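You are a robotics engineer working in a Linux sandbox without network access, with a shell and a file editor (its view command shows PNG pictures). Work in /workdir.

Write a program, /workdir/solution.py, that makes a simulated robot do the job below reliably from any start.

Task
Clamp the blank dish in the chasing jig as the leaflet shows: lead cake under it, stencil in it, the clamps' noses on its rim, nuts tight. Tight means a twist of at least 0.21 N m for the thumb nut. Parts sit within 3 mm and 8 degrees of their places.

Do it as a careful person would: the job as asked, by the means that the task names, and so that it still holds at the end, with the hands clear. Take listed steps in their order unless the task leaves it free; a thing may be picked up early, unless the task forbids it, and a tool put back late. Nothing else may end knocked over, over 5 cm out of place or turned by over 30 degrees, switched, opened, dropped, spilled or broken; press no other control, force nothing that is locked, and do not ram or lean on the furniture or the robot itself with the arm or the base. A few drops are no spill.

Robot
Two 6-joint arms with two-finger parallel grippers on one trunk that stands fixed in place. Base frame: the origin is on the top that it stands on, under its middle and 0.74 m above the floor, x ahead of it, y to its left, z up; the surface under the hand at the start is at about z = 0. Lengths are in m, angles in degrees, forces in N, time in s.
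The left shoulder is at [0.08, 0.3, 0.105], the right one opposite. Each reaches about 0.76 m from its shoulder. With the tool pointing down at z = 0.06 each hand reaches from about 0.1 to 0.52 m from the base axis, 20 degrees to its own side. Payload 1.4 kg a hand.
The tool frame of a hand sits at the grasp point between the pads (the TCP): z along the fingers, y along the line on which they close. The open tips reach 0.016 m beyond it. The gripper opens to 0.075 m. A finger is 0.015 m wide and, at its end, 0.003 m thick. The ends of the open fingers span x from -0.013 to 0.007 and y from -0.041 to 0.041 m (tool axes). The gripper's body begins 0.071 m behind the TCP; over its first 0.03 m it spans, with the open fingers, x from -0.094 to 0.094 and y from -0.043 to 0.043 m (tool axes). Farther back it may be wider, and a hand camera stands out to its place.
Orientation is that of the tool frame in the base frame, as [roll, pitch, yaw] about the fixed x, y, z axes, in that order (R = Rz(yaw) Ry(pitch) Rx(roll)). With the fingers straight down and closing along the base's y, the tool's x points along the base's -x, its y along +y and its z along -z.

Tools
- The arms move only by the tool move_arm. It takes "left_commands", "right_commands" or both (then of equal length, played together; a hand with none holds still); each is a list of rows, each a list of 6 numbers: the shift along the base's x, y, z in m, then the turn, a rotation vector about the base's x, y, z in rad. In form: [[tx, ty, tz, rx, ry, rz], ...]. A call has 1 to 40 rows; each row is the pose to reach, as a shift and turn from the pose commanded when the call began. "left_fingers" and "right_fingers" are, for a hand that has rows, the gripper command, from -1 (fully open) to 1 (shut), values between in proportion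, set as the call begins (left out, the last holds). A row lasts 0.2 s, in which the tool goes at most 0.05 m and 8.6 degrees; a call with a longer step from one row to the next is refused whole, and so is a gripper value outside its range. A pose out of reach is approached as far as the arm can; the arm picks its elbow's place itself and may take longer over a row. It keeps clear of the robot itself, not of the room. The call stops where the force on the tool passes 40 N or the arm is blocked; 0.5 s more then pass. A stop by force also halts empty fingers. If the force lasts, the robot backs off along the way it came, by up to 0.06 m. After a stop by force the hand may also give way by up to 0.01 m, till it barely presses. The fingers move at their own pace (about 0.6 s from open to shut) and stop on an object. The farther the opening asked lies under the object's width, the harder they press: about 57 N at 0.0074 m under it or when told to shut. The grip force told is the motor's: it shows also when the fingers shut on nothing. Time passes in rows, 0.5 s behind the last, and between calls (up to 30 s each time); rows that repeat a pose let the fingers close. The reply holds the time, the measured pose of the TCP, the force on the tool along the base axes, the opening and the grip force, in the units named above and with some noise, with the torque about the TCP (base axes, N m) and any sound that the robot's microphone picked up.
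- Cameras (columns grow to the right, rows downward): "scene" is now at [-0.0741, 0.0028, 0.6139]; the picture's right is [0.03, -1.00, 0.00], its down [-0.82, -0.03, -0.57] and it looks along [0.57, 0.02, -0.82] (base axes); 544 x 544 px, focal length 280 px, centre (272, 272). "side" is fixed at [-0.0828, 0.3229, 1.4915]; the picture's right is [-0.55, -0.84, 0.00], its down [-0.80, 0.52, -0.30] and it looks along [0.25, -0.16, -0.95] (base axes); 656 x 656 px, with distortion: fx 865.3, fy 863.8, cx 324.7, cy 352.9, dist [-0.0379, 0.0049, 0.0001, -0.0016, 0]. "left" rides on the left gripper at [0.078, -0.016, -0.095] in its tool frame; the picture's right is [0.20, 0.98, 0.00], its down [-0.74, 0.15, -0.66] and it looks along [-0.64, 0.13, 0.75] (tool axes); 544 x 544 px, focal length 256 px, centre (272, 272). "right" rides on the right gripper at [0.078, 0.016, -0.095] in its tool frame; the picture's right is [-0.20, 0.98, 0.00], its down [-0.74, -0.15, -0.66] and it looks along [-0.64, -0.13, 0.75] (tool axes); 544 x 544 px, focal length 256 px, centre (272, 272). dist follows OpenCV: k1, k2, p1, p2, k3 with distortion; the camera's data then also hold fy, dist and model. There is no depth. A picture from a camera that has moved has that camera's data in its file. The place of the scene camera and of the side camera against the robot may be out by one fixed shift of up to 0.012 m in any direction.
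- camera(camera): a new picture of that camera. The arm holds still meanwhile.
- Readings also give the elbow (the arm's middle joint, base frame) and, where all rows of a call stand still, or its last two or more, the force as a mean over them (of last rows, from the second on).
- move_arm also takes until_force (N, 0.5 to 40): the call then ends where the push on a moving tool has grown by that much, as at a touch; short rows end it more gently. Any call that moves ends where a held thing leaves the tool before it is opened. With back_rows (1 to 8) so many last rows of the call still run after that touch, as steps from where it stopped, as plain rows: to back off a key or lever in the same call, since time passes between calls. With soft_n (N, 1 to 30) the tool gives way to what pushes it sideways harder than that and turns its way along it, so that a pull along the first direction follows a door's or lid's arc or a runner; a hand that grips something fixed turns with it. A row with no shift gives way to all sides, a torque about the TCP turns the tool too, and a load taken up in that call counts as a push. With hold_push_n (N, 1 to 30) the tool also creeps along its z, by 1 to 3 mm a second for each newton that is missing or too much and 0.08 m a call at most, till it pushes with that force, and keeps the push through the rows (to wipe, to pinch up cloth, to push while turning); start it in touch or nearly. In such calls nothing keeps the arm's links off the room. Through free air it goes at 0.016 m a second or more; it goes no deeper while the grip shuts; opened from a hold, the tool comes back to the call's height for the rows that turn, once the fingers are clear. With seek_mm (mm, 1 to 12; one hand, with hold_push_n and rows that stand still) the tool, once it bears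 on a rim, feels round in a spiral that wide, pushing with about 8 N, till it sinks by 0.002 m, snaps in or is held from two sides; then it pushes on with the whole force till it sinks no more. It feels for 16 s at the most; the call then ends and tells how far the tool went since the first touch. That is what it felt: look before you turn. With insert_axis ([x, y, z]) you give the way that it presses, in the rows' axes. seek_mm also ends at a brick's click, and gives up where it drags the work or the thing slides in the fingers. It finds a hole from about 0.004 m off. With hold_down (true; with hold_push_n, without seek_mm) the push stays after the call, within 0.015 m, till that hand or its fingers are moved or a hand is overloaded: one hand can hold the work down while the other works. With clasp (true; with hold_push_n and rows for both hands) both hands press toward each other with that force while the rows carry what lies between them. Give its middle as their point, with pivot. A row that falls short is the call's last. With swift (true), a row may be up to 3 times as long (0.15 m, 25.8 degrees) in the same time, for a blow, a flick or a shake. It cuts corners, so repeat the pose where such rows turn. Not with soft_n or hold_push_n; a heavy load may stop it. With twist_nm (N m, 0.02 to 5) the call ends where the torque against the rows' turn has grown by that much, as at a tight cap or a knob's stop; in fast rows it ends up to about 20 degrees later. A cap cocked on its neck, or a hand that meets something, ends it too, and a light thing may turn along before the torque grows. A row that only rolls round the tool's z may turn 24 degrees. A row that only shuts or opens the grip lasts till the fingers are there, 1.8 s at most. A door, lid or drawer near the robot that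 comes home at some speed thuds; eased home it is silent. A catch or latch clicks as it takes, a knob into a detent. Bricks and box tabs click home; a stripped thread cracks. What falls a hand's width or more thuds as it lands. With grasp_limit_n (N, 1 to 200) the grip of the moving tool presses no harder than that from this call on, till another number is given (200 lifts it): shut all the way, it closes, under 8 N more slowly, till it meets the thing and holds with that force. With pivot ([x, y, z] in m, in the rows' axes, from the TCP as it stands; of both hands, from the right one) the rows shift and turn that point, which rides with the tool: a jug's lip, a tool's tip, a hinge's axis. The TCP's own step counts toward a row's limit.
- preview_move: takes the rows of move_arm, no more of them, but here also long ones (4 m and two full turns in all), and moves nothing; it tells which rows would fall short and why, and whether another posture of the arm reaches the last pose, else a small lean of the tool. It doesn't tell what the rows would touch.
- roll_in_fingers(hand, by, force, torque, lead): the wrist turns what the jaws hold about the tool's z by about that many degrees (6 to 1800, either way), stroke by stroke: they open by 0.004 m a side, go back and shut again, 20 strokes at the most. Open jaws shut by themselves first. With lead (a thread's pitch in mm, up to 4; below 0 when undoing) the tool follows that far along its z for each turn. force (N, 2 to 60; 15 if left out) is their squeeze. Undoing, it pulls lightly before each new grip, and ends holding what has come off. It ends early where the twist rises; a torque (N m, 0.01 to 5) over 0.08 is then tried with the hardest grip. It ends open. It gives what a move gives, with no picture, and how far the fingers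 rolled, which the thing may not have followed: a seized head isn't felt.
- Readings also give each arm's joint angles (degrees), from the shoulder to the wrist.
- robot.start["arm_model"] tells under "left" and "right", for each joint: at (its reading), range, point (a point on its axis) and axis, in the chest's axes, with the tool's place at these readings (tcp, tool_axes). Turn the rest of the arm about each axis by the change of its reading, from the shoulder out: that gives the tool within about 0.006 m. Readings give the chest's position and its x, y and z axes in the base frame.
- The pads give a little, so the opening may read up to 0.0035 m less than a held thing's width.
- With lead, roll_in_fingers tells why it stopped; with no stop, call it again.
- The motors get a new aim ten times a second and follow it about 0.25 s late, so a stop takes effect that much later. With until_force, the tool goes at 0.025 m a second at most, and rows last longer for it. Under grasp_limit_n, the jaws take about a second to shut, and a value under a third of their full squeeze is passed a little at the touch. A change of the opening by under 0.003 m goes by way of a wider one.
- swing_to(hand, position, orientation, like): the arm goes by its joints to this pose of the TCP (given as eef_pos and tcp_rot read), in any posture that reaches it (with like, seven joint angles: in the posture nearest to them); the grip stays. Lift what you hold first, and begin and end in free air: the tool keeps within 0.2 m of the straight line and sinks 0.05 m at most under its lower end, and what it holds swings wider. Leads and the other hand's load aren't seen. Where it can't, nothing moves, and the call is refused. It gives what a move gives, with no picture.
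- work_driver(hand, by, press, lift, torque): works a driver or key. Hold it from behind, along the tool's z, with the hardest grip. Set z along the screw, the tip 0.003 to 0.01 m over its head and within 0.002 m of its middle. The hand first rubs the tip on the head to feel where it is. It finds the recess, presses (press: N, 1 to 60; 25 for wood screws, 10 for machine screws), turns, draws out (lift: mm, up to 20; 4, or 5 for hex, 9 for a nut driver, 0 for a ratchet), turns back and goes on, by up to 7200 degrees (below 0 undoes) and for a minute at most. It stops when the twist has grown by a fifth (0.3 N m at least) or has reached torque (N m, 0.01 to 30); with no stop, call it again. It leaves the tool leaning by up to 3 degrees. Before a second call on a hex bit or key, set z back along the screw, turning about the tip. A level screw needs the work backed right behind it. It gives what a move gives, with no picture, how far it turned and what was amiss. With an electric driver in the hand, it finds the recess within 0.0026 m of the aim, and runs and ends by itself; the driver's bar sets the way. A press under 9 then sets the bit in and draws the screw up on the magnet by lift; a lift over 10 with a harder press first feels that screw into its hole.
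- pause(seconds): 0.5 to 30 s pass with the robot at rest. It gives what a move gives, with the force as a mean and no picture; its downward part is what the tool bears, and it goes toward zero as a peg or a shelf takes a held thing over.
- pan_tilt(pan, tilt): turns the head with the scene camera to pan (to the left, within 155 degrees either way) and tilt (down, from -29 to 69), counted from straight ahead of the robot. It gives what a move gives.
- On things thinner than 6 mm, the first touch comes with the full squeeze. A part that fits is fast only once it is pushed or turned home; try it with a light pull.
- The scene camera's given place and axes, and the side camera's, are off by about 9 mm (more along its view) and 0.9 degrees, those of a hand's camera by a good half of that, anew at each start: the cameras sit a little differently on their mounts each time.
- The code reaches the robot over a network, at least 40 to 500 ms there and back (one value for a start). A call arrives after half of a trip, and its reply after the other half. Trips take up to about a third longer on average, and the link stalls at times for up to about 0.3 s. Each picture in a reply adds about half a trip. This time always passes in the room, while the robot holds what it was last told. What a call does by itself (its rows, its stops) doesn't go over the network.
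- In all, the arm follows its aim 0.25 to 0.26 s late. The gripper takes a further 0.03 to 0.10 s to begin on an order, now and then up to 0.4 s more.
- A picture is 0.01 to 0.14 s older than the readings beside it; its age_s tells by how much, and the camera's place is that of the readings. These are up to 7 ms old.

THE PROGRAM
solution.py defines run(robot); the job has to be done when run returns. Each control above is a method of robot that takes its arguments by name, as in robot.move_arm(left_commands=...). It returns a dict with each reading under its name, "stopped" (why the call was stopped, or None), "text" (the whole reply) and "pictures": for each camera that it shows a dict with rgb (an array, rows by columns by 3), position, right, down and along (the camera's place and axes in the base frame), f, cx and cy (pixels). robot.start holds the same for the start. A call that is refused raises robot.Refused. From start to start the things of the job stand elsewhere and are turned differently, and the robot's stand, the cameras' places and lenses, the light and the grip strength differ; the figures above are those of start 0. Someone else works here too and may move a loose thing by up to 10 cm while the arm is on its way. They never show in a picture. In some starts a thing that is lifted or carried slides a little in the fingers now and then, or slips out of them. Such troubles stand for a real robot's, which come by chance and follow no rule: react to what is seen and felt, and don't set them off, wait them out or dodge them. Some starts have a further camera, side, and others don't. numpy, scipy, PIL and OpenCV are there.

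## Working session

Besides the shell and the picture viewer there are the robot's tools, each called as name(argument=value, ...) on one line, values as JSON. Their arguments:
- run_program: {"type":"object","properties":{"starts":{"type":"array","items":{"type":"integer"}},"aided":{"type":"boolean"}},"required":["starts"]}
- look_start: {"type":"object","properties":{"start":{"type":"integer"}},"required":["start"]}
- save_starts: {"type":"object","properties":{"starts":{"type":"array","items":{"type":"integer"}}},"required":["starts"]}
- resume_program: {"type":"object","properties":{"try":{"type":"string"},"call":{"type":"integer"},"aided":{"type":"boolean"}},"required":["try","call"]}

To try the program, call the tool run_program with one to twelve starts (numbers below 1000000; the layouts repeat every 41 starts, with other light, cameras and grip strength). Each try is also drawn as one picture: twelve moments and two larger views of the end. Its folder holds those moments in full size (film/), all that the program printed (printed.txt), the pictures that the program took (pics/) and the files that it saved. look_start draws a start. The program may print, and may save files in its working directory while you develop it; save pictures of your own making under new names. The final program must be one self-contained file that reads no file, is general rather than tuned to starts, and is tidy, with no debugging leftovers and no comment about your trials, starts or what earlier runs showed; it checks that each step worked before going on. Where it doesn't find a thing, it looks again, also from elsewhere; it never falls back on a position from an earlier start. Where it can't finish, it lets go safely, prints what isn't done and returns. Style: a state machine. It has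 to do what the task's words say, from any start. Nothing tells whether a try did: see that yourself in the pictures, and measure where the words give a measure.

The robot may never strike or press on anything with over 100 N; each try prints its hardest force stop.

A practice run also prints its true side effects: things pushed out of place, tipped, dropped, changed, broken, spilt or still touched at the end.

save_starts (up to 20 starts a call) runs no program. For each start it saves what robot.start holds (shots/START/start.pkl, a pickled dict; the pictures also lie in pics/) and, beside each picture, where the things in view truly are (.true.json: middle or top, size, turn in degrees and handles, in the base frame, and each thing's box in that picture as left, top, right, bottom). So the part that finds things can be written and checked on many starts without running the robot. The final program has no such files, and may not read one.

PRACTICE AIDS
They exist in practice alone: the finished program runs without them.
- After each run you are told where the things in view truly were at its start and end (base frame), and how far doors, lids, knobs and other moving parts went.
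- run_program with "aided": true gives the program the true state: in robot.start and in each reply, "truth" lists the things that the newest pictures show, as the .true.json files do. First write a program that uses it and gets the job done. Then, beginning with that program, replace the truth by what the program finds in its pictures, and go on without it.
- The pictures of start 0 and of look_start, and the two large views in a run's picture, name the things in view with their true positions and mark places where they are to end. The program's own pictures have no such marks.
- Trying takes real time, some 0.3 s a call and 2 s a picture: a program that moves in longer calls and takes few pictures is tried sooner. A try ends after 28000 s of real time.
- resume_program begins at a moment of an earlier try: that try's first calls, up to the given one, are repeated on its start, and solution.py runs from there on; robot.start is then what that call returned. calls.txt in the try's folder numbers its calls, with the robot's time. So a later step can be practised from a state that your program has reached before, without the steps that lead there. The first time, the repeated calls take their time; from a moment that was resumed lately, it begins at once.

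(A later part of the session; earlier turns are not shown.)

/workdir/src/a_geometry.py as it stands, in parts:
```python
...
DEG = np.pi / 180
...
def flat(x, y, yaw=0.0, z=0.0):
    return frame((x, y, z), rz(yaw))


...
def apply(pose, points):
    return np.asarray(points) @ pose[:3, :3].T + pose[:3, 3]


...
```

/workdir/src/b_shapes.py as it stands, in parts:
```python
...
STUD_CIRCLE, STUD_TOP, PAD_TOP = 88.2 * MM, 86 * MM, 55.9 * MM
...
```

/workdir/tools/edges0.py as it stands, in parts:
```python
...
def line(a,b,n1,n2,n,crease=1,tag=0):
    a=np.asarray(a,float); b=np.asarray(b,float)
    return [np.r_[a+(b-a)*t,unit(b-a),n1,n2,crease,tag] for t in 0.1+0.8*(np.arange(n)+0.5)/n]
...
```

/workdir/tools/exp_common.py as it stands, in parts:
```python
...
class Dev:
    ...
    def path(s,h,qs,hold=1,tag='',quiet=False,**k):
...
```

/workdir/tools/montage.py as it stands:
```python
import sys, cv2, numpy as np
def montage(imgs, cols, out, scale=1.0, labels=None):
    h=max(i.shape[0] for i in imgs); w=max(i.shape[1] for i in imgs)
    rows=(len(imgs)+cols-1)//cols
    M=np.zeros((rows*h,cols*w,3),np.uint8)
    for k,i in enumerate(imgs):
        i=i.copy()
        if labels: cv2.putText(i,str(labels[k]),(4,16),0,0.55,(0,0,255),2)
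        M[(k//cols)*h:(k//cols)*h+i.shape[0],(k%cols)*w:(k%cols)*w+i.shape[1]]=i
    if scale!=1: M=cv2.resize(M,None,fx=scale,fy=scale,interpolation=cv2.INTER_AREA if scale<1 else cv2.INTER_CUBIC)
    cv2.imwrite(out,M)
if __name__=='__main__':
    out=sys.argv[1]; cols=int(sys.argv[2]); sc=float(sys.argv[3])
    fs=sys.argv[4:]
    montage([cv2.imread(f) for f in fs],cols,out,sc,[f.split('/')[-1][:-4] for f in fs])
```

```bash
cd /workdir && cat src/d_arm.py exp/head.py
```

```text
# ---------------------------------------------------------------- arms

SIDES = {'left': 1.0, 'right': -1.0}
UPPER_ARM, FOREARM, WRIST = 0.264, np.hypot(0.06, 0.245), 0.074
BEND = np.arctan2(0.06, 0.245)
TOOL = np.array([0.044, 0.0, 0.1663])
LOWEST = np.array([-148, -88, 2, -88, -88, -118]) * DEG
HIGHEST = np.array([148, 118, 175, 88, 88, 118]) * DEG
MOUNTS = {'left': twist([0.0779, -0.0162, -0.095, -0.5998, -0.48814, 1.30365]),
          'right': twist([0.0779, 0.0162, -0.095, -0.51513, -0.63265, 1.68977])}
STIFFNESS = np.array([80.0, 80.0, 80.0, 10.0, 10.0, 10.0])
FRICTION = np.array([0.4, 1.0, 0.85, 0.75, 0.65, 0.6]) * DEG
FULL_OPENING = 75 * MM


def base_of(name):
    return np.array([0.06, 0.3 * SIDES[name], 0.105])


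def skeleton(name, q):
    """Shoulder, elbow, end of the forearm and wrist."""
    angles = q[1] + np.array([0, q[2] - BEND, q[2] + q[3]])
    lengths = np.array([UPPER_ARM, FOREARM, WRIST])
    out, up = np.cumsum([0.02, *lengths * np.sin(angles)]), np.cumsum([0, *lengths * np.cos(angles)])
    return base_of(name) + np.array([out * np.cos(q[0]), out * np.sin(q[0]), up]).T


def forward(name, q):
    axes = rz(q[0]) @ ry(q[1] + q[2] + q[3]) @ rx(q[4]) @ rz(q[5])
    return frame(skeleton(name, q)[3] + axes @ TOOL, axes)


def inverse(name, pose):
    wrist = pose[:3, 3] - pose[:3, :3] @ TOOL - base_of(name)
    swing = np.arctan2(wrist[1], wrist[0])
    axes = rz(-swing) @ pose[:3, :3]
    pitch = np.arctan2(axes[0, 2], axes[2, 2]) % (2 * np.pi)
    out, up = np.hypot(wrist[0], wrist[1]) - 0.02 - WRIST * np.sin(pitch), wrist[2] - WRIST * np.cos(pitch)
    cosine = (out * out + up * up - UPPER_ARM ** 2 - FOREARM ** 2) / (2 * UPPER_ARM * FOREARM)
    if abs(cosine) > 1:
        return None
    elbow = np.arccos(cosine)
    shoulder = np.arctan2(out, up) - np.arctan2(FOREARM * np.sin(elbow), UPPER_ARM + FOREARM * cosine)
    return np.array([swing, shoulder, elbow + BEND, pitch - shoulder - elbow - BEND,
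                     np.arcsin(np.clip(-axes[1, 2], -1, 1)), np.arctan2(axes[1, 0], axes[1, 1])])


class Link:
    """Passes calls to the robot and keeps the newest readings."""

    def __init__(self, robot):
        self.robot = robot
        self.readings = robot.start
        self.log = [('start', {}, robot.start, None)]  #DEV

    def call(self, control, **arguments):
        try:
            reply = getattr(self.robot, control)(**arguments)
        except self.robot.Refused as refusal:
            raise Trouble(f'{control} was refused: {refusal}') from None
        if 'left_eef_pos' in reply:
            self.readings = reply
        self.log.append((control, arguments, {k: v for k, v in reply.items() if k != 'pictures'}, {k: {a: b for a, b in v.items() if a != 'rgb'} for k, v in reply.get('pictures', {}).items()}))  #DEV
        return reply

    def picture(self, camera):
        return self.call('camera', camera=camera)['pictures'][camera]


class Arm:
    """One arm with its hand camera.

    Joints are counted as the motors read them. Poses are true ones: the readings with the
    joints' offsets and the base's shift, both measured with the camera. Commands lead the
    wanted joints by the lag that friction causes, which is learnt on the way.
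    """

    def __init__(self, link, name):
        self.link, self.name = link, name
        self.errors = np.zeros(9)
        self.mount = MOUNTS[name]
        self.band, self.bias, self.load = FRICTION.copy(), np.zeros(6), None
        self.home = self.aim = self.joints
        self.aim_known = True
        self.picture_shift = link.readings['pictures'][name]['position'] - (self.reading @ self.mount)[:3, 3] if name in link.readings.get('pictures', {}) else np.zeros(3)

    @property
    def reading(self):
        readings = self.link.readings
        axes = Rotation.from_euler('xyz', readings[self.name + '_tcp_rot'], degrees=True).as_matrix()
        return frame(readings[self.name + '_eef_pos'], axes)

    @property
    def joints(self):
        return inverse(self.name, self.reading)

    @property
    def width(self):
        return max(self.link.readings[self.name + '_gripper_width'], 0.0)

    @property
    def pose(self):
        return self.pose_at(self.joints)

    def pose_at(self, q, errors=None):
        errors = self.errors if errors is None else errors
        return shifted(forward(self.name, q + errors[:6]), errors[6:])

    def solve(self, pose, margin=2 * DEG):
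        q = inverse(self.name, shifted(pose, -self.errors[6:]))
        if q is not None:
            q = q - self.errors[:6]
            if np.all(q > LOWEST + margin) and np.all(q < HIGHEST - margin):
                return q
        return None

    def need(self, pose):
        q = self.solve(pose, 0.5 * DEG)
        if q is None:
            raise Trouble(f'the {self.name} arm does not reach {np.round(pose[:3, 3], 3)}')
        return q

    def send(self, aims, opening=None, stride=35 * MM, turn=8 * DEG, rest=2, **options):
        """Takes the command through the given joints; tells whether the arm went all the way."""
        path = [self.aim]
        for aim in aims:
            start, aim = path[-1], np.clip(aim, LOWEST, HIGHEST)
            for count in itertools.count(1):
                steps = [start + (aim - start) * k / count for k in range(count + 1)]
                poses = [forward(self.name, q) for q in steps]
                moves = np.array([untwist(inv(a) @ b) for a, b in zip(poses, poses[1:])])
                if np.linalg.norm(moves[:, :3], axis=1).max() <= stride \
                        and np.linalg.norm(moves[:, 3:], axis=1).max() <= turn:
                    break
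            path += steps[1:]
        path = path[1:] + [path[-1]] * rest
        if opening is not None:
            options[self.name + '_fingers'] = float(np.clip(1 - 2 * opening / FULL_OPENING, -1, 1))
        for first in range(0, len(path), 40):
            chunk, origin = path[first:first + 40], forward(self.name, self.aim)
            rows = [[*map(float, pose[:3, 3] - origin[:3, 3]), *map(float, turn_of(pose[:3, :3] @ origin[:3, :3].T))]
                    for pose in (forward(self.name, q) for q in chunk)]
            reply = self.link.call('move_arm', **{self.name + '_commands': rows}, **options)
            self.aim = chunk[-1]
            if reply['stopped'] or 'out of reach' in reply['text']:
                self.forget_aim()
                return False
        return True

    def sag(self, q):
        """How far the command has to lead the joints for the hand to stay there without friction."""
        if self.load is None:
            return self.bias
        weight, centre = self.load
        heights = [apply(self.pose_at(q + step), centre)[2] for step in 1e-5 * np.eye(7, 6)]
        return self.bias + weight * (np.array(heights[:6]) - heights[6]) / 1e-5 / STIFFNESS

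    def forget_aim(self):
        self.aim, self.aim_known = self.joints + self.sag(self.joints), False

    def recover_aim(self):
        """In free air, sets the command to a known pose again after a stop has changed it."""
        if not self.aim_known:
            aim = np.clip(self.joints + self.sag(self.joints), LOWEST + DEG, HIGHEST - DEG)
            pose = forward(self.name, aim)
            self.link.call('swing_to', hand=self.name, position=pose[:3, 3].tolist(),
                           orientation=Rotation.from_matrix(pose[:3, :3]).as_euler('xyz', degrees=True).tolist(),
                           like=list(self.link.readings[self.name + '_joint angles']))
            self.aim, self.aim_known = aim, True

    def follow(self, goals, free=True, least=0.15 * DEG, extra=0.0, **options):
        """Takes the joints through the goals, each led by its friction in the way it turns."""
        here = start = self.joints
        sense, aims = np.zeros(6), []
        for goal in goals:
            moving = np.abs(goal - here) > least
            way = np.sign(goal - here) * moving
            if np.any(way != sense):
                aims.append(here + self.sag(here) + way * self.band)
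            start, here, sense = here, np.where(moving, goal, here), way
            aims.append(here + self.sag(here) + sense * (self.band + extra))
        done = self.send(aims, **options)
        if done and free:
            reached = self.joints
            surplus = self.aim - reached - self.sag(reached) - sense * self.band
            surplus = np.clip(surplus, -0.6 * DEG, 0.6 * DEG) * ((reached - start) * sense > 0.1 * DEG)
            self.bias = self.bias + 0.45 * surplus
            self.band = np.clip(self.band + 0.25 * sense * surplus, 0.4 * FRICTION, 2.2 * FRICTION)
        return done

    def glide(self, pose, stride=15 * MM, **options):
        """Goes to the pose in a straight line."""
        start = self.pose
        count = int(np.linalg.norm(pose[:3, 3] - start[:3, 3]) / (20 * MM)) + 1
        goals = [self.need(between(start, pose, k / count)) for k in range(1, count + 1)]
        return self.follow(goals, stride=stride, **options)

    def settle(self, pose, point=(0, 0, 0), within=0.6 * MM, rounds=14):
        """Brings a point that rides with the tool exactly over its place, at last by the wrist alone."""
        goal, place, extra = self.need(pose), apply(pose, point), np.zeros(6)
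        for attempt in range(rounds):
            here = self.joints
            miss = place - apply(self.pose, point)
            turn = turn_of(pose[:3, :3] @ self.pose[:3, :3].T)
            step = np.where(np.abs(goal - here) > np.array([0.35, 0.5, 0.4, 9, 9, 9]) * DEG, goal - here, 0)
            if abs(miss[2]) > 2.5 * MM:
                step[1:3] = (goal - here)[1:3]
            print('      settle', attempt, np.round(miss * 1e3, 1), np.round(turn / DEG, 1), np.round((goal - here) / DEG, 2)) if VERBOSE > 1 else None  #DEV
            if attempt > rounds // 2:
                step[:] = 0
            if not step.any() and np.linalg.norm(miss[:2]) < within and abs(turn[2]) < 1.0 * DEG:
                break
            step[3:] = self.wrist_step(here + step, pose, point)
            step *= np.abs(step) > np.array([0.1, 0.1, 0.1, 0.07, 0.1, 0.5]) * DEG
            self.follow([here + step], least=1e-6, extra=extra, stride=5 * MM, rest=1)
            extra = (extra + 0.15 * DEG) * (step != 0) * (np.abs(self.joints - here) < 0.07 * DEG)
        print('    settled', attempt, np.round((place - apply(self.pose, point)) * 1e3, 1), np.round(turn / DEG, 1)) if VERBOSE else None  #DEV
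        return np.linalg.norm((place - apply(self.pose, point))[:2]) < 2 * within

    def wrist_step(self, q, pose, point):
        """The turn of the wrist's joints that brings the point over its place and keeps the heading."""
        def miss(joints):
            now = self.pose_at(joints)
            return np.r_[(apply(pose, point) - apply(now, point))[:2], 0.03 * turn_of(pose[:3, :3] @ now[:3, :3].T)]

        rates = np.array([miss(q) - miss(q + step) for step in 1e-5 * np.eye(6)[3:]]).T / 1e-5
        return np.linalg.lstsq(rates, miss(q), rcond=None)[0]

    def set_fingers(self, opening, **options):
        return self.send([], opening, rest=4, **options)

    def look(self):
        """A picture of the hand camera, with the gripper masked out."""
        picture = self.link.picture(self.name)
        q = inverse(self.name, shifted(camera_pose(picture), -self.picture_shift) @ inv(MOUNTS[self.name]))
        view = View(picture, self.pose_at(q) @ self.mount)
        view.joints, view.tool = q, self.pose_at(q)
        view.blocked[385:] = True
        view.screens = fingers_shape(self.width).moved(view.tool).solids
        view.index = len(self.link.log) - 1  #DEV
        VIEWS.append(dict(index=view.index, name=self.name, joints=q, pose=view.pose, mount=self.mount, width=self.width, errors=self.errors.copy(), t=self.link.readings['t']))  #DEV
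        return view

    def measure_mount(self, picture):
        """Finds how the camera sits on the hand from how it sees the fingers."""
        view = View(picture, np.eye(4))
        view.blocked[385:] = True
        shape, nominal = fingers_shape(self.width), inv(MOUNTS[self.name])
        spread = (5 * MM,) * 3 + (0.25 * DEG,) * 3
        fits = [view.fit(shape, nominal @ frame((x, y, 0)), spread, (10, 6, 4, 3, 2, 2), nominal)
                for x in (-4 * MM, 0, 4 * MM) for y in (-4 * MM, 0, 4 * MM)]
        best = max(fits, key=lambda f: f.quality)
        self.mount = inv(best.pose)
        return best.quality


import pickle
VERBOSE = True
VIEWS = []
np.set_printoptions(precision=2, suppress=True, linewidth=200)
def save(link, **extra):
    pickle.dump(dict(log=link.log, views=VIEWS, **extra), open('log.pkl', 'wb'))
def show(T): return '%s %s' % (np.round(T[:3, 3] * 1e3, 1), np.round(Rotation.from_matrix(T[:3, :3]).as_euler('xyz', degrees=True), 1))
def status(arm, tag):
    r = arm.link.readings; h = arm.name
    print(tag, 'n', len(arm.link.log) - 1, 't', r['t'], show(arm.pose), 'F', r[h + '_contact_force'], 'T', r[h + '_torque'], 'w', r[h + '_gripper_width'], r[h + '_finger_force'], r['stopped'] or '', [l for l in r['text'].split('\n') if not l.startswith(('t:', 'left', 'right', 'chest', 'head'))] or '')
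def truth(link, name):
    return [t for t in link.log[-1][2].get('truth', []) if name in t['name']]
def look_at(arm, name, pose, span=40):
    view = arm.look()
    sp = (20 * MM, 20 * MM, 0.1 * MM, 0.7 * DEG, 0.7 * DEG, 20 * DEG if name == 'clamp' else 0.01 * DEG)
    t = truth(arm.link, name)
    if t:
        t = min(t, key=lambda t: np.linalg.norm(np.array(t['centre'][:2]) - pose[:2, 3])); print('   truth', t['centre'], t['yaw'], t['tilt'])
        pose = flat(*t['centre'][:2], (t['yaw'] + 180) * DEG, t['foot_top_z'][0])
    fit = view.search(SHAPES[name], [pose], span, sp)
    print('  ', name, view.index, show(fit.pose), round(fit.quality, 2), fit.count)
    return fit
def in_hand(arm, name, hold):
    view = arm.look()
    fit = view.search(SHAPES[name], [view.tool @ hold], 12, (3 * MM, 3 * MM, 0.2 * MM if name in ('nut','clamp') else 3 * MM) + (1 * DEG, 1 * DEG, 5 * DEG if name == 'clamp' else 0.01 * DEG))
    new = inv(view.tool) @ fit.pose
    print('   in hand', view.index, show(inv(hold) @ new), round(fit.quality, 2), fit.count)
    return new
def az(arm, p): 
    d = np.asarray(p)[:2] - base_of(arm.name)[:2]; return np.arctan2(d[1], d[0])

def restore(robot, run):
    D = pickle.load(open('/workdir/runs/%s/log.pkl' % run, 'rb'))
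    link = Link(robot); arms = [Arm(link, n) for n in SIDES]; cal = Calibration(arms, flat(*D['place']))
    for a, e, m, sh in zip(arms, D['errors'], D['mounts'], D['shifts']):
        a.errors, a.mount, a.picture_shift = e, m, sh
    return link, arms, cal, D
def save_all(link, arms, cal, **k):
    save(link, errors=[a.errors for a in arms], mounts=[a.mount for a in arms], place=cal.place, aims=[a.aim for a in arms], shifts=[a.picture_shift for a in arms], **k)
def see_jig(arm, J, view=None):
    view = view or arm.look()
    fit = view.search(JIG, [J], 8, (4 * MM,) * 3 + (0.7 * DEG,) * 3)
    print('   jig', view.index, show(fit.pose), round(fit.quality, 2), fit.count)
    return fit.pose, view
```

View /workdir/v/a.png

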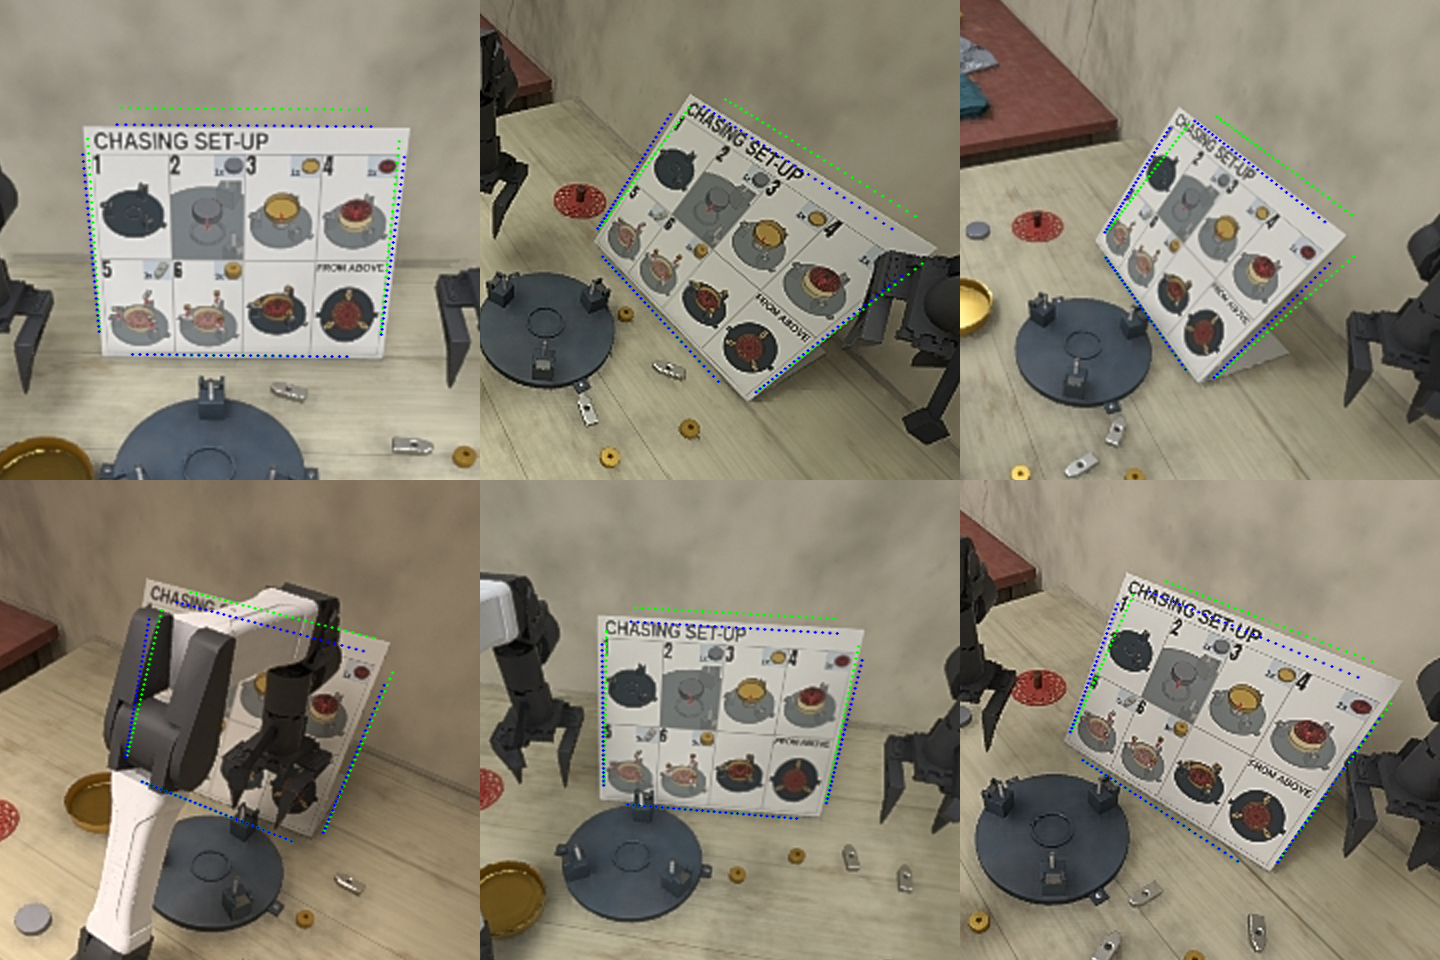

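```bash
cd /workdir && cat tools/an.py tools/t9.py exp/x1.py exp/x2.py exp/x3.py
```

```text
import sys, glob, pickle, types
def load_src(pattern='src/[a-e]_*.py'):
    m = types.ModuleType('S'); src = ''.join(open(f).read() for f in sorted(glob.glob('/workdir/' + pattern)))
    exec(compile('VERBOSE=False\nVIEWS=[]\n' + src, 'S', 'exec'), m.__dict__); return m
S = load_src(); globals().update({k: v for k, v in S.__dict__.items() if not k.startswith('__')})
np.set_printoptions(precision=2, suppress=True, linewidth=220)
def rpose(r, h): return frame(r[h + '_eef_pos'], Rotation.from_euler('xyz', r[h + '_tcp_rot'], degrees=True).as_matrix())
def jac(h, q):
    T = forward(h, q); J = np.zeros((6, 6))
    for i in range(6):
        U = forward(h, q + 1e-6 * np.eye(6)[i]); J[:3, i] = (U - T)[:3, 3] / 1e-6; J[3:, i] = turn_of(U[:3, :3] @ T[:3, :3].T) / 1e-6
    return J
def moves(log, h):
    aim = rpose(log[0][2], h); q = inverse(h, aim); out = []
    for i, (c, a, r, p) in enumerate(log):
        if c == 'swing_to' and a['hand'] == h: aim = frame(a['position'], Rotation.from_euler('xyz', a['orientation'], degrees=True).as_matrix())
        elif c == 'move_arm' and h + '_commands' in a:
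            x = np.array(a[h + '_commands'][-1]); aim = frame(aim[:3, 3] + x[:3], Rotation.from_rotvec(x[3:]).as_matrix() @ aim[:3, :3])
        else: continue
        q1 = inverse(h, rpose(r, h))
        out.append(dict(i=i, aim=inverse(h, aim), q=q1, dq=q1 - q, tau=jac(h, q1).T @ np.r_[r[h + '_contact_force'], r[h + '_torque']], r=r, a=a)); q = q1
    return out
from montage import montage
def getview(run, D, index):
    v = [v for v in D['views'] if v['index'] == index][0]
    pic = dict(D['log'][index][3][v['name']]); pic['rgb'] = cv2.imread(picfile(run, D, index))[..., ::-1].copy()
    view = View(pic, v['pose']); view.blocked[385:] = True; view.tool = v['pose'] @ inv(v['mount']); view.joints = v['joints']; view.name = v['name']
    view.screens = fingers_shape(v['width']).moved(view.tool).solids; view.truth = D['log'][index][2].get('truth'); view.width = v['width']; view.index = index
    return view
def draw(view, items=(), z=2, roi=None):
    im = cv2.resize(np.ascontiguousarray(view.rgb[..., ::-1]), None, fx=z, fy=z, interpolation=cv2.INTER_CUBIC)
    for shape, pose, col in items:
        for u, v in view.edges(shape, pose)[1]: cv2.circle(im, (int(((u + 0.5) * z - 0.5) * 16), int(((v + 0.5) * z - 0.5) * 16)), 14, col, -1, cv2.LINE_AA, 4)
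    if roi is not None:
        u, v, s = map(int, roi); im = np.pad(im, ((s * z, s * z), (s * z, s * z), (0, 0)))[max(v, 0) * z:(max(v, 0) + 2 * s) * z, max(u, 0) * z:(max(u, 0) + 2 * s) * z]
    return np.ascontiguousarray(im)

def picfile(run, D, index):
    name = D['log'][index][1]['camera']; calls = [i for i, l in enumerate(D['log']) if l[0] == 'camera' and l[1]['camera'] == name]
    files = sorted(glob.glob(f'{run}/pics/*_{name}.png'), key=lambda f: int(f.split('/')[-1].split('_')[0]))
    return files[len(files) - len(calls) + calls.index(index)]
def loadrun(run): return pickle.load(open(run + '/log.pkl', 'rb'))
import sys; sys.path.insert(0,'tools')
from an import *
import json
def overhead(view, xs, ys, z):
    grid = np.stack(np.broadcast_arrays(xs[:, None], ys[None], z), -1)
    pixels = view.project(grid)
    return view.sample(pixels), view.clear(pixels)
def find_jig(view):
    xs, ys = np.arange(-0.05, 0.75, 0.005), np.arange(-0.7, 0.7, 0.005)
    image, known = overhead(view, xs, ys, PLATE_TOP)
    tone = np.log(np.maximum(image, 0) + 4)
    blue, light = tone[..., 2] - tone[..., 0], tone.mean(2)
    table = known & (light > np.median(light[known]))
    like = np.clip((blue - np.median(blue[table]) - 0.3) / 0.15, 0, 1) * (light < np.median(light[table]) - 0.4)
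    disc = cv2.getStructuringElement(cv2.MORPH_ELLIPSE, (49, 49)).astype(np.float32)
    score = cv2.filter2D((like * known).astype(np.float32), -1, disc / disc.sum(), borderType=cv2.BORDER_CONSTANT)
    i, j = np.unravel_index(score.argmax(), score.shape)
    return view.search(JIG, [flat(xs[i], ys[j], a * DEG) for a in range(-60, 61, 6)], 10, (20 * MM, 20 * MM, 3 * MM, 0.5 * DEG, 0.5 * DEG, 6 * DEG), 1, 6), score.max()
OUT = {}; ims = []
for st in range(31):
    s = pickle.load(open(f'shots/{st}/start.pkl', 'rb')); res = []
    for cam in ('scene', 'side'):
        view = View(s['pictures'][cam]); fit, sc = find_jig(view); res.append(fit)
        if cam == 'scene': ims.append(draw(view, [(JIG, fit.pose, (0, 255, 0))], 2, (*view.project(fit.pose[:3, 3]), 55)))
    th = {}
    for cam in ('scene', 'side', 'left', 'right'):
        for t in json.load(open(f'shots/{st}/pics/000_{cam}.true.json'))['things']: th[(t['name'], tuple(t['centre']))] = t
    leaf = ([t for t in th.values() if 'leaflet' in t['name']] + [dict(centre=[0,0,0],yaw=0)])[0]
    best = max(res, key=lambda f: f.quality).pose; J = flat(best[0, 3], best[1, 3], yaw_of(best))
    OUT[st] = dict(J=J, things=list(th.values()), leaf=leaf)
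    print(st, *['%s %.0f q%.2f |' % (np.round(f.pose[:2, 3] * 1e3), yaw_of(f.pose) / DEG, f.quality) for f in res], 'leaf', np.round(apply(inv(J), leaf['centre'])[:2] * 1e3), round(leaf['yaw'] + 90 - yaw_of(J) / DEG), len(th))
pickle.dump(OUT, open('v/layouts.pkl', 'wb'))
montage(ims, 8, 'v/a.png', 1, list(range(31)))
def look_at(arm, name, pose, span=40):
    view = arm.look()
    sp = (20 * MM, 20 * MM, 3 * MM, 0.7 * DEG, 0.7 * DEG, 20 * DEG if name == 'clamp' else 0.01 * DEG)
    t = truth(arm.link, name)
    if t:
        t = min(t, key=lambda t: np.linalg.norm(np.array(t['centre'][:2]) - pose[:2, 3])); print('   truth', t['centre'], t['yaw'], t['tilt'])
        pose = flat(*t['centre'][:2], (t['yaw'] + 180) * DEG, t['foot_top_z'][0])
    fit = view.search(SHAPES[name], [pose], span, sp)
    print('  ', name, view.index, show(fit.pose), round(fit.quality, 2), fit.count)
    return fit
def in_hand(arm, name, hold):
    view = arm.look()
    fit = view.search(SHAPES[name], [view.tool @ hold], 12, (3 * MM,) * 3 + (3 * DEG, 3 * DEG, 5 * DEG if name == 'clamp' else 0.01 * DEG))
    new = inv(view.tool) @ fit.pose
    print('   in hand', view.index, show(inv(hold) @ new), round(fit.quality, 2), fit.count)
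    return new
def az(arm, p): 
    d = np.asarray(p)[:2] - base_of(arm.name)[:2]; return np.arctan2(d[1], d[0])
def run(robot):
    link = Link(robot); arms = [Arm(link, n) for n in SIDES]; left, right = arms
    cal = Calibration(arms, flat(0.333, 0.024, 0))
    try:
        for arm in arms:
            print('mount', arm.measure_mount(robot.start['pictures'][arm.name]), show(inv(MOUNTS[arm.name]) @ arm.mount))
        for arm in (right, left):
            J = cal.jig[:3, 3]; a0 = az(arm, J); u = rz(a0)[:, 0]; v = rz(a0)[:, 1]
            arm.follow([arm.need(frame([0.3, 0.25 * SIDES[arm.name], 0.16], downward(a0 / 2, 15 * DEG)))])
            for k, (a, b, z, y, t) in enumerate([(0.02, 0, 0.19, 0, 22), (0, 0, 0.15, 70, 0), (0, 0, 0.15, -70, 0), (-0.1, 0, 0.14, 0, 25), (0.07, 0, 0.16, 0, 30)]):
                q = arm.solve(frame(J + a * u + b * v + [0, 0, z], downward(a0 + y * DEG, t * DEG)))
                if q is None: print('no', k); continue
                arm.follow([q]); view = arm.look()
                fit = view.search(JIG, [cal.jig], 50 if k == 0 else 20, (15 * MM,) * 3 + (4 * DEG,) * 3, 3 if k == 0 else 2)
                print(arm.name, k, view.index, show(fit.pose), round(fit.quality, 2), fit.count)
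                if fit.quality > 0.35: cal.add(arm, view, fit)
                print('     ', cal.place * [1e3, 1e3, 1 / DEG], arm.errors[:6] / DEG, arm.errors[6:] * 1e3)
            arm.follow([arm.need(frame([0.3, 0.25 * SIDES[arm.name], 0.16], downward(a0 / 2, 15 * DEG)))])
        print([show(a.pose_at(q) @ a.mount @ s) for a, q, s, w in cal.sightings])
        arm = left; J = cal.jig
        for name, xy, grip, seat in (('cake', (0.123, 0.148), 0.0025, PLATE_TOP), ('dish', (0.301, 0.239), 0.012, PLATE_TOP + 0.014), ('stencil', (0.441, 0.428), 0.018, PLATE_TOP + 0.017)):
            part = flat(*xy); a0 = az(arm, xy)
            arm.follow([arm.need(frame([*xy, 0.13], downward(a0, 8 * DEG)))], opening=0.075)
            part = look_at(arm, name, part, 25).pose
            R = downward(a0 + (0 if name != 'dish' else 0), 0)
            p = part[:3, 3] + [0, 0, grip + TIP]
            if name == 'dish': p = p + 0.0665 * rz(a0)[:, 1] * -1
            G = frame(p, R)
            arm.follow([arm.need(raised(G, 0.04))], opening=0.075 if name == 'cake' else 0.036)
            arm.settle(raised(G, 0.04), within=1.2 * MM); status(arm, 'hover')
            arm.glide(G); status(arm, 'down'); print('   want', show(G))
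            arm.set_fingers(0); status(arm, 'shut')
            hold = inv(arm.pose) @ part
            arm.glide(raised(arm.pose, 0.10 if name != 'stencil' else 0.07), free=False); status(arm, 'lift')
            hold = in_hand(arm, name, hold)
            a1 = az(arm, J[:3, 3]); yaw = a1 - a0 if name != 'dish' else wrap(-90 * DEG - a0)
            goal = frame(J[:3, 3] + [0, 0, seat], rz(yaw + yaw_of(part)))
            P = goal @ inv(hold); print('   place', show(P), arm.solve(P) / DEG)
            high = raised(P, 0.10 - seat)
            arm.follow([arm.need(high)], stride=20 * MM); status(arm, 'over')
            hold = in_hand(arm, name, hold); P = goal @ inv(hold)
            arm.settle(raised(P, 0.10 - seat), hold[:3, 3], within=1.5 * MM)
            arm.glide(raised(P, 0.012)); status(arm, 'low')
            arm.settle(raised(P, 0.012), hold[:3, 3], within=0.8 * MM)
            hold2 = in_hand(arm, name, hold)
            for z in (0.004, -0.002, -0.006, -0.010):
                arm.send([arm.need(raised(P, z)) + np.where(arm.need(raised(P, -0.01)) > arm.need(raised(P, 0.012)), arm.lag[1], arm.lag[0]) * [0, 1, 1, 1, 0, 0]], stride=3 * MM); status(arm, 'z%.3f' % z); print('      part', show(arm.pose @ hold))
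            arm.glide(arm.pose); arm.send([arm.joints + arm.lag.mean(0)])
            arm.set_fingers(arm.width + 0.014); status(arm, 'open')
            arm.glide(raised(arm.pose, 0.06)); arm.set_fingers(0.075)
            arm.follow([arm.need(frame(J[:3, 3] + [0, 0, 0.15], downward(a1, 12 * DEG)))])
            look_at(arm, name, goal, 15)
        arm.follow([arm.need(frame([0.3, 0.3, 0.16], downward(0, 15 * DEG)))])
    finally:
        save(link, errors=[a.errors for a in arms], mounts=[a.mount for a in arms], place=cal.place, lags=[a.lag for a in arms], aims=[a.aim for a in arms], shifts=[a.picture_shift for a in arms])
def pick(arm, name, xy, yaw, grip, opening, flip=0):
    part = flat(*xy, yaw); a0 = az(arm, xy)
    if name == 'clamp':
        a0 = yaw + flip
    arm.follow([arm.need(frame([*xy, 0.10], downward(a0, 5 * DEG)))], opening=0.075)
    part = look_at(arm, name, part, 25).pose
    if name == 'clamp': a0 = a0 + wrap(yaw_of(part) - a0, np.pi)
    G = frame(part[:3, 3] + [0, 0, grip + TIP], downward(a0))
    arm.follow([arm.need(raised(G, 0.025))], opening=opening)
    view = arm.look(); fit = view.search(SHAPES[name], [part], 10, (3 * MM, 3 * MM, 0.1 * MM) + (0.3 * DEG,) * 2 + (3 * DEG if name == 'clamp' else 1e-4,)); print('   near', view.index, show(fit.pose), fit.quality)
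    part = fit.pose; G = frame(part[:3, 3] + [0, 0, grip + TIP], downward(a0))
    arm.settle(raised(G, 0.02), within=0.8 * MM)
    arm.glide(G, stride=6 * MM); status(arm, 'down'); print('   want', show(G))
    arm.set_fingers(0); status(arm, 'shut')
    hold = inv(arm.pose) @ part; arm.load = (0.7, hold[:3, 3])
    arm.glide(raised(arm.pose, 0.10), free=False); status(arm, 'lift')
    return in_hand(arm, name, hold)
def dip(arm, depth, tag, hold):
    q = arm.joints; r = np.linalg.norm(arm.pose[:2, 3] - base_of(arm.name)[:2]) - 0.02
    arm.follow([q + np.eye(6)[1] * depth / r], free=False, stride=3 * MM); status(arm, tag); print('      part', show(arm.pose @ hold))
def run(robot):
    link, arms, cal, D = restore(robot, '008_start0'); left, right = arms; arm = right
    for a, aim in zip(arms, D['aims']): a.aim = aim
    try:
        J = cal.jig
        for k, xy, yaw, flip in ((2, (0.383, -0.239), 264, 0),):
            hold = pick(arm, 'clamp', xy, yaw * DEG, 0.003, 0.04, flip)
            local = flat(0, 0, k * 120 * DEG) @ flat(STUD_CIRCLE, 0, np.pi, STUD_TOP + 0.005)
            P = J @ local @ inv(hold); print('   place', show(P), arm.solve(P))
            if arm.solve(P) is None: print('unreachable'); return
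            arm.follow([arm.need(raised(arm.pose, 0.015)), arm.need(raised(P, 0.02))], stride=25 * MM)
            arm.glide(P); arm.settle(P, hold[:3, 3], within=1.5 * MM)
            Jl, view = see_jig(arm, J); hold = in_hand(arm, 'clamp', hold)
            P = Jl @ local @ inv(hold)
            arm.settle(P, hold[:3, 3], within=0.5 * MM); print('   aim', show(Jl @ local), 'is', show(arm.pose @ hold)); arm.look()
            dip(arm, 0.008, 'dip', hold); dip(arm, 0.005, 'dip', hold); arm.look()
            for z in (-0.022, -0.030, -0.038, -0.042):
                arm.glide(raised(P, z), free=False, stride=4 * MM); status(arm, 'z%.3f' % z); print('      part', show(arm.pose @ hold))
            arm.look()
            arm.follow([arm.joints], free=False); arm.load = None
            arm.set_fingers(0.034); status(arm, 'open')
            arm.glide(raised(arm.pose, 0.05)); arm.set_fingers(0.075)
            look_at(arm, 'clamp', J @ local, 10)
        for k, xy in ((2, (0.226, -0.182)),):
            hold = pick(arm, 'nut', xy, 0, 0.004, 0.046)
            local = flat(0, 0, k * 120 * DEG) @ flat(STUD_CIRCLE, 0, np.pi, STUD_TOP + 0.004)
            def tool_for(goal, heading):
                T = goal @ inv(hold); return goal @ flat(0, 0, wrap(heading - yaw_of(T) - np.pi)) @ inv(hold)
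            heading = az(arm, (J @ local)[:3, 3]) + 95 * DEG
            P = tool_for(J @ local, heading); print('   place', show(P), arm.solve(P))
            arm.follow([arm.need(raised(P, 0.02))], stride=25 * MM)
            arm.glide(P); arm.settle(P, hold[:3, 3], within=1.5 * MM)
            Jl, view = see_jig(arm, J); hold = in_hand(arm, 'nut', hold)
            P = tool_for(Jl @ local, heading)
            arm.settle(P, hold[:3, 3], within=0.5 * MM); print('   aim', show(Jl @ local), 'is', show(arm.pose @ hold)); arm.look()
            dip(arm, 0.006, 'dip', hold); dip(arm, 0.004, 'dip', hold); dip(arm, 0.006, 'dip', hold); arm.look(); print(truth(link, 'nut'))
            N = arm.pose @ hold
            for a in range(1, 7):
                arm.follow([arm.need(raised(frame(N[:3, 3], rz(-(a - 1 + s / 4) * 30 * DEG) @ N[:3, :3]), -0.004) @ inv(hold)) for s in range(1, 5)], free=False); status(arm, 'turn'); print('      part', show(arm.pose @ hold))
            arm.look(); print(truth(link, 'nut'))
            arm.follow([arm.joints], free=False); arm.load = None
            arm.set_fingers(0.044); status(arm, 'open'); arm.look(); print(truth(link, 'nut'))
    finally:
        save_all(link, arms, cal)
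def run(robot):
    global VERBOSE
    VERBOSE = 0
    link, arms, cal, D = restore(robot, '012_start0'); left, right = arms; arm = right
    try:
        N = np.array([0.2915, -0.047, 0.089]); a0 = az(arm, N)
        def at(a): return frame(N, downward(a0 + a * DEG)) @ frame((0.003, 0, 0))
        def lag(tag):
            r = link.readings; arm.look(); print(tag, np.round(apply(arm.pose, (-0.003, 0, 0)) * 1e3, 1), 'yaw %.1f' % (wrap(yaw_of(arm.pose) + np.pi - a0) / DEG), 'lag', np.round((arm.aim - arm.joints) / DEG, 1), 'T', r['right_torque'][2], 'w', r['right_gripper_width'], r['stopped'] or '', [l for l in r['text'].split('\n') if 'sound' in l or 'hear' in l] or '', [(t['yaw'], t['tilt']) for t in truth(link, 'nut') if t['centre'][2] > 0.05])
        arm.aim_known = False; arm.recover_aim()
        arm.follow([arm.need(at(a)) for a in np.linspace(-100, 100, 15)[1:]], opening=0.046)
        arm.settle(at(100), (-0.003, 0, 0), within=0.8 * MM)
        arm.set_fingers(0); lag('shut')
        for a in np.arange(94, -40, -6):
            ok = arm.follow([arm.need(at(a))], free=False); lag('%d' % a)
            if not ok: break
        arm.follow([arm.joints], free=False); lag('relax')
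        arm.set_fingers(0.046); lag('open')
        arm.glide(raised(arm.pose, 0.04))
    finally:
        save_all(link, arms, cal)
```

```bash
cd /workdir && python3 - <<'E'
import pickle, numpy as np, json
np.set_printoptions(precision=3, suppress=True, linewidth=200)
L=pickle.load(open('v/layouts.pkl','rb'))
print(L[0].keys()); print(L[0]['things']); print(L[0]['leaf'])
s=pickle.load(open('shots/1/start.pkl','rb'))
print(s.keys()); print(s['text']); print({k:v for k,v in s['pictures']['scene'].items() if k!='rgb'})
E
ls shots/1 shots/1/pics; cat shots/1/pics/*scene.true.json | head -c 2500
```

```text
dict_keys(['J', 'things', 'leaf'])
[{'name': 'lead cake', 'centre': [0.123, 0.148, 0.007], 'size': [0.056, 0.056, 0.014], 'yaw': -20.0, 'tilt': 0, 'foot_top_z': [0.0, 0.014]}, {'name': 'blank dish', 'centre': [0.301, 0.239, 0.016], 'size': [0.14, 0.138, 0.031], 'yaw': -6.0, 'tilt': 0, 'foot_top_z': [0.0, 0.031]}, {'name': 'scale stencil', 'centre': [0.441, 0.428, 0.018], 'size': [0.121, 0.121, 0.036], 'yaw': 103.0, 'tilt': 0, 'foot_top_z': [0.0, 0.036]}, {'name': 'strap clamp', 'centre': [0.436, -0.465, 0.006], 'size': [0.051, 0.02, 0.012], 'yaw': 40.0, 'tilt': 0, 'foot_top_z': [0.0, 0.012], 'box': [81, 232, 142, 270]}, {'name': 'strap clamp', 'centre': [0.478, -0.076, 0.006], 'size': [0.051, 0.02, 0.012], 'yaw': -109.0, 'tilt': 0, 'foot_top_z': [0.0, 0.012], 'box': [478, 194, 544, 222]}, {'name': 'strap clamp', 'centre': [0.383, -0.237, 0.006], 'size': [0.051, 0.02, 0.012], 'yaw': 84.0, 'tilt': 0, 'foot_top_z': [0.0, 0.012], 'box': [302, 123, 374, 161]}, {'name': 'thumb nut', 'centre': [0.226, -0.182, 0.008], 'size': [0.028, 0.028, 0.015], 'yaw': -37.0, 'tilt': 0, 'foot_top_z': [0.0, 0.015]}, {'name': 'thumb nut', 'centre': [0.153, -0.165, 0.008], 'size': [0.028, 0.028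, 0.015], 'yaw': -178.0, 'tilt': 0, 'foot_top_z': [0.0, 0.015]}, {'name': 'thumb nut', 'centre': [0.367, -0.3, 0.008], 'size': [0.028, 0.028, 0.015], 'yaw': 92.0, 'tilt': 0, 'foot_top_z': [0.0, 0.015], 'box': [231, 118, 269, 163]}, {'name': 'jig leaflet', 'centre': [0.642, -0.009, 0.133], 'size': [0.42, 0.193, 0.265], 'yaw': -89.0, 'tilt': 0, 'foot_top_z': [0.0, 0.265], 'box': [355, 250, 544, 544]}]
{'name': 'jig leaflet', 'centre': [0.642, -0.009, 0.133], 'size': [0.42, 0.193, 0.265], 'yaw': -89.0, 'tilt': 0, 'foot_top_z': [0.0, 0.265], 'box': [355, 250, 544, 544]}
dict_keys(['stopped', 'text', 't', 'left_eef_pos', 'left_tcp_rot', 'left_contact_force', 'left_torque', 'left_gripper_width', 'left_finger_force', 'left_joint angles', 'left_elbow', 'right_eef_pos', 'right_tcp_rot', 'right_contact_force', 'right_torque', 'right_gripper_width', 'right_finger_force', 'right_joint angles', 'right_elbow', 'chest position', 'chest axes', 'head pan, tilt', 'pictures', 'arm_model'])
t: 0.0
left_eef_pos: [0.3982, 0.2938, 0.136]
left_tcp_rot: [-179.3, -0.6, -179.6]
left_contact_force: [0.2, -0.9, -0.6]
left_torque: [-0.03, -0.01, -0.02]
left_gripper_width: 0.0749
left_finger_force: 0.1
left_joint angles: [0.6, 25.8, 0.0, 70.5, 84.3, 89.3, 1.0]
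left_elbow: [0.1948, 0.2978, 0.3443]
right_eef_pos: [0.3098, -0.2933, 0.1803]
right_tcp_rot: [178.7, 29.1, 179.5]
right_contact_force: [-0.1, 0.1, -0.1]
right_torque: [0.03, 0.0, 0.0]
right_gripper_width: 0.075
right_finger_force: 0.1
right_joint angles: [0.8, -20.7, 0.0, 110.8, 60.8, 89.3, 1.1]
right_elbow: [-0.0146, -0.2995, 0.3523]
chest position: [-0.0, -0.0001, 0.105]
chest axes: [[1.0, 0.0, 0.0], [0.0, 1.0, 0.0], [0.0, 0.0, 1.0]]
head pan, tilt: [19.4, 56.1]
{'position': array([-0.08 ,  0.028,  0.613]), 'right': array([ 0.333, -0.943,  0.   ]), 'down': array([-0.783, -0.277, -0.557]), 'along': array([ 0.525,  0.185, -0.83 ]), 'f': 208.1, 'cx': 272.0, 'cy': 272.0, 'age_s': 0.112}
shots/1:
pics
start.pkl

shots/1/pics:
000_left.json
000_left.png
000_left.true.json
000_right.json
000_right.png
000_right.true.json
000_scene.json
000_scene.png
000_scene.true.json
000_side.json
000_side.png
000_side.true.json
{"time_s": 0.0, "things": [{"name": "lead cake", "centre": [0.361, 0.411, 0.007], "size": [0.056, 0.056, 0.014], "yaw": -130.0, "tilt": 0, "foot_top_z": [0.0, 0.014], "box": [212, 236, 227, 249]}, {"name": "blank dish", "centre": [0.52, 0.483, 0.016], "size": [0.14, 0.138, 0.031], "yaw": 76.0, "tilt": 0, "foot_top_z": [0.0, 0.031], "box": [214, 198, 236, 223]}, {"name": "scale stencil", "centre": [0.694, 0.172, 0.018], "size": [0.121, 0.121, 0.036], "yaw": -16.0, "tilt": 0, "foot_top_z": [0.0, 0.036], "box": [288, 197, 314, 214]}, {"name": "strap clamp", "centre": [0.314, -0.081, 0.006], "size": [0.051, 0.02, 0.012], "yaw": -94.0, "tilt": 0, "foot_top_z": [0.0, 0.012], "box": [337, 285, 354, 296]}, {"name": "strap clamp", "centre": [0.014, -0.168, 0.006], "size": [0.051, 0.02, 0.012], "yaw": 142.0, "tilt": 0, "foot_top_z": [0.0, 0.012], "box": [352, 391, 372, 410]},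 {"name": "strap clamp", "centre": [0.198, 0.027, 0.006], "size": [0.051, 0.02, 0.012], "yaw": -146.0, "tilt": 0, "foot_top_z": [0.0, 0.012], "box": [300, 302, 310, 319]}, {"name": "thumb nut", "centre": [0.219, -0.127, 0.008], "size": [0.028, 0.028, 0.015], "yaw": 13.0, "tilt": 0, "foot_top_z": [0.0, 0.015], "box": [350, 314, 361, 325]}, {"name": "thumb nut", "centre": [0.402, 0.008, 0.008], "size": [0.028, 0.028, 0.015], "yaw": 87.0, "tilt": 0, "foot_top_z": [0.0, 0.015], "box": [320, 258, 328, 266]}, {"name": "thumb nut", "centre": [0.134, -0.023, 0.008], "size": [0.028, 0.028, 0.015], "yaw": 51.0, "tilt": 0, "foot_top_z": [0.0, 0.015], "box": [311, 329, 321, 339]}, {"name": "jig leaflet", "centre": [0.506, -0.112, 0.133], "size": [0.42, 0.193, 0.265], "yaw": -131.0, "tilt": 0, "foot_top_z": [0.0, 0.265], "box": [308, 152, 480, 306]}]}
```

```bash
cd /workdir && cat > tools/t10.py <<'E'
import sys; sys.path.insert(0,'tools')
from an import *
L=pickle.load(open('v/layouts.pkl','rb'))
ims=[]
for st in range(31):
    im=np.full((300,260,3),255,np.uint8); s=200
    def P(p): return (int(130-p[1]*s+0.5), int(230-p[0]*s+0.5))
    J=L[st]['J']
    cv2.circle(im,P(J[:2,3]),int(.122*s),(120,80,40),-1)
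    for k in range(3): cv2.circle(im,P(apply(J@flat(0,0,k*120*DEG),[STUD_CIRCLE,0,0])),3,(255,255,255),-1)
    for y in(.3,-.3):
        cv2.rectangle(im,P((.095,y+.1)),P((.025,y-.1)),(0,0,0),1); cv2.circle(im,P((.06,y)),10,(0,0,0),-1)
        cv2.circle(im,P((.06,y)),int(.44*s),(200,200,200),1)
    cv2.circle(im,P((0,0)),11,(0,0,0),-1)
    for t in L[st]['things']:
        c=t['centre']; n=t['name']
        if 'leaf' in n:
            T=flat(c[0],c[1],(t['yaw']+90)*DEG); cv2.polylines(im,[np.array([P(apply(T,[x,y,0])) for x,y in((-.0965,-.21),(-.0965,.21),(.0965,.21),(.0965,-.21))])],True,(0,150,0),1)
        elif 'clamp' in n:
            T=flat(c[0],c[1],t['yaw']*DEG); cv2.line(im,P(apply(T,[-.025,0,0])),P(apply(T,[.025,0,0])),(200,0,200),3)
        else:
            col={'lead cake':(128,128,128),'blank dish':(0,200,220),'scale stencil':(0,0,220),'thumb nut':(0,140,255)}[n]
            cv2.circle(im,P(c),int(t['size'][0]/2*s),col,-1)
    ims.append(im)
montage(ims,8,'v/a.png',1,list(range(31)))
E
python3 tools/t10.py; cat tools/montage.py
```

```text
import sys, cv2, numpy as np
def montage(imgs, cols, out, scale=1.0, labels=None):
    h=max(i.shape[0] for i in imgs); w=max(i.shape[1] for i in imgs)
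    rows=(len(imgs)+cols-1)//cols
    M=np.zeros((rows*h,cols*w,3),np.uint8)
    for k,i in enumerate(imgs):
        i=i.copy()
        if labels: cv2.putText(i,str(labels[k]),(4,16),0,0.55,(0,0,255),2)
        M[(k//cols)*h:(k//cols)*h+i.shape[0],(k%cols)*w:(k%cols)*w+i.shape[1]]=i
    if scale!=1: M=cv2.resize(M,None,fx=scale,fy=scale,interpolation=cv2.INTER_AREA if scale<1 else cv2.INTER_CUBIC)
    cv2.imwrite(out,M)
if __name__=='__main__':
    out=sys.argv[1]; cols=int(sys.argv[2]); sc=float(sys.argv[3])
    fs=sys.argv[4:]
    montage([cv2.imread(f) for f in fs],cols,out,sc,[f.split('/')[-1][:-4] for f in fs])
```

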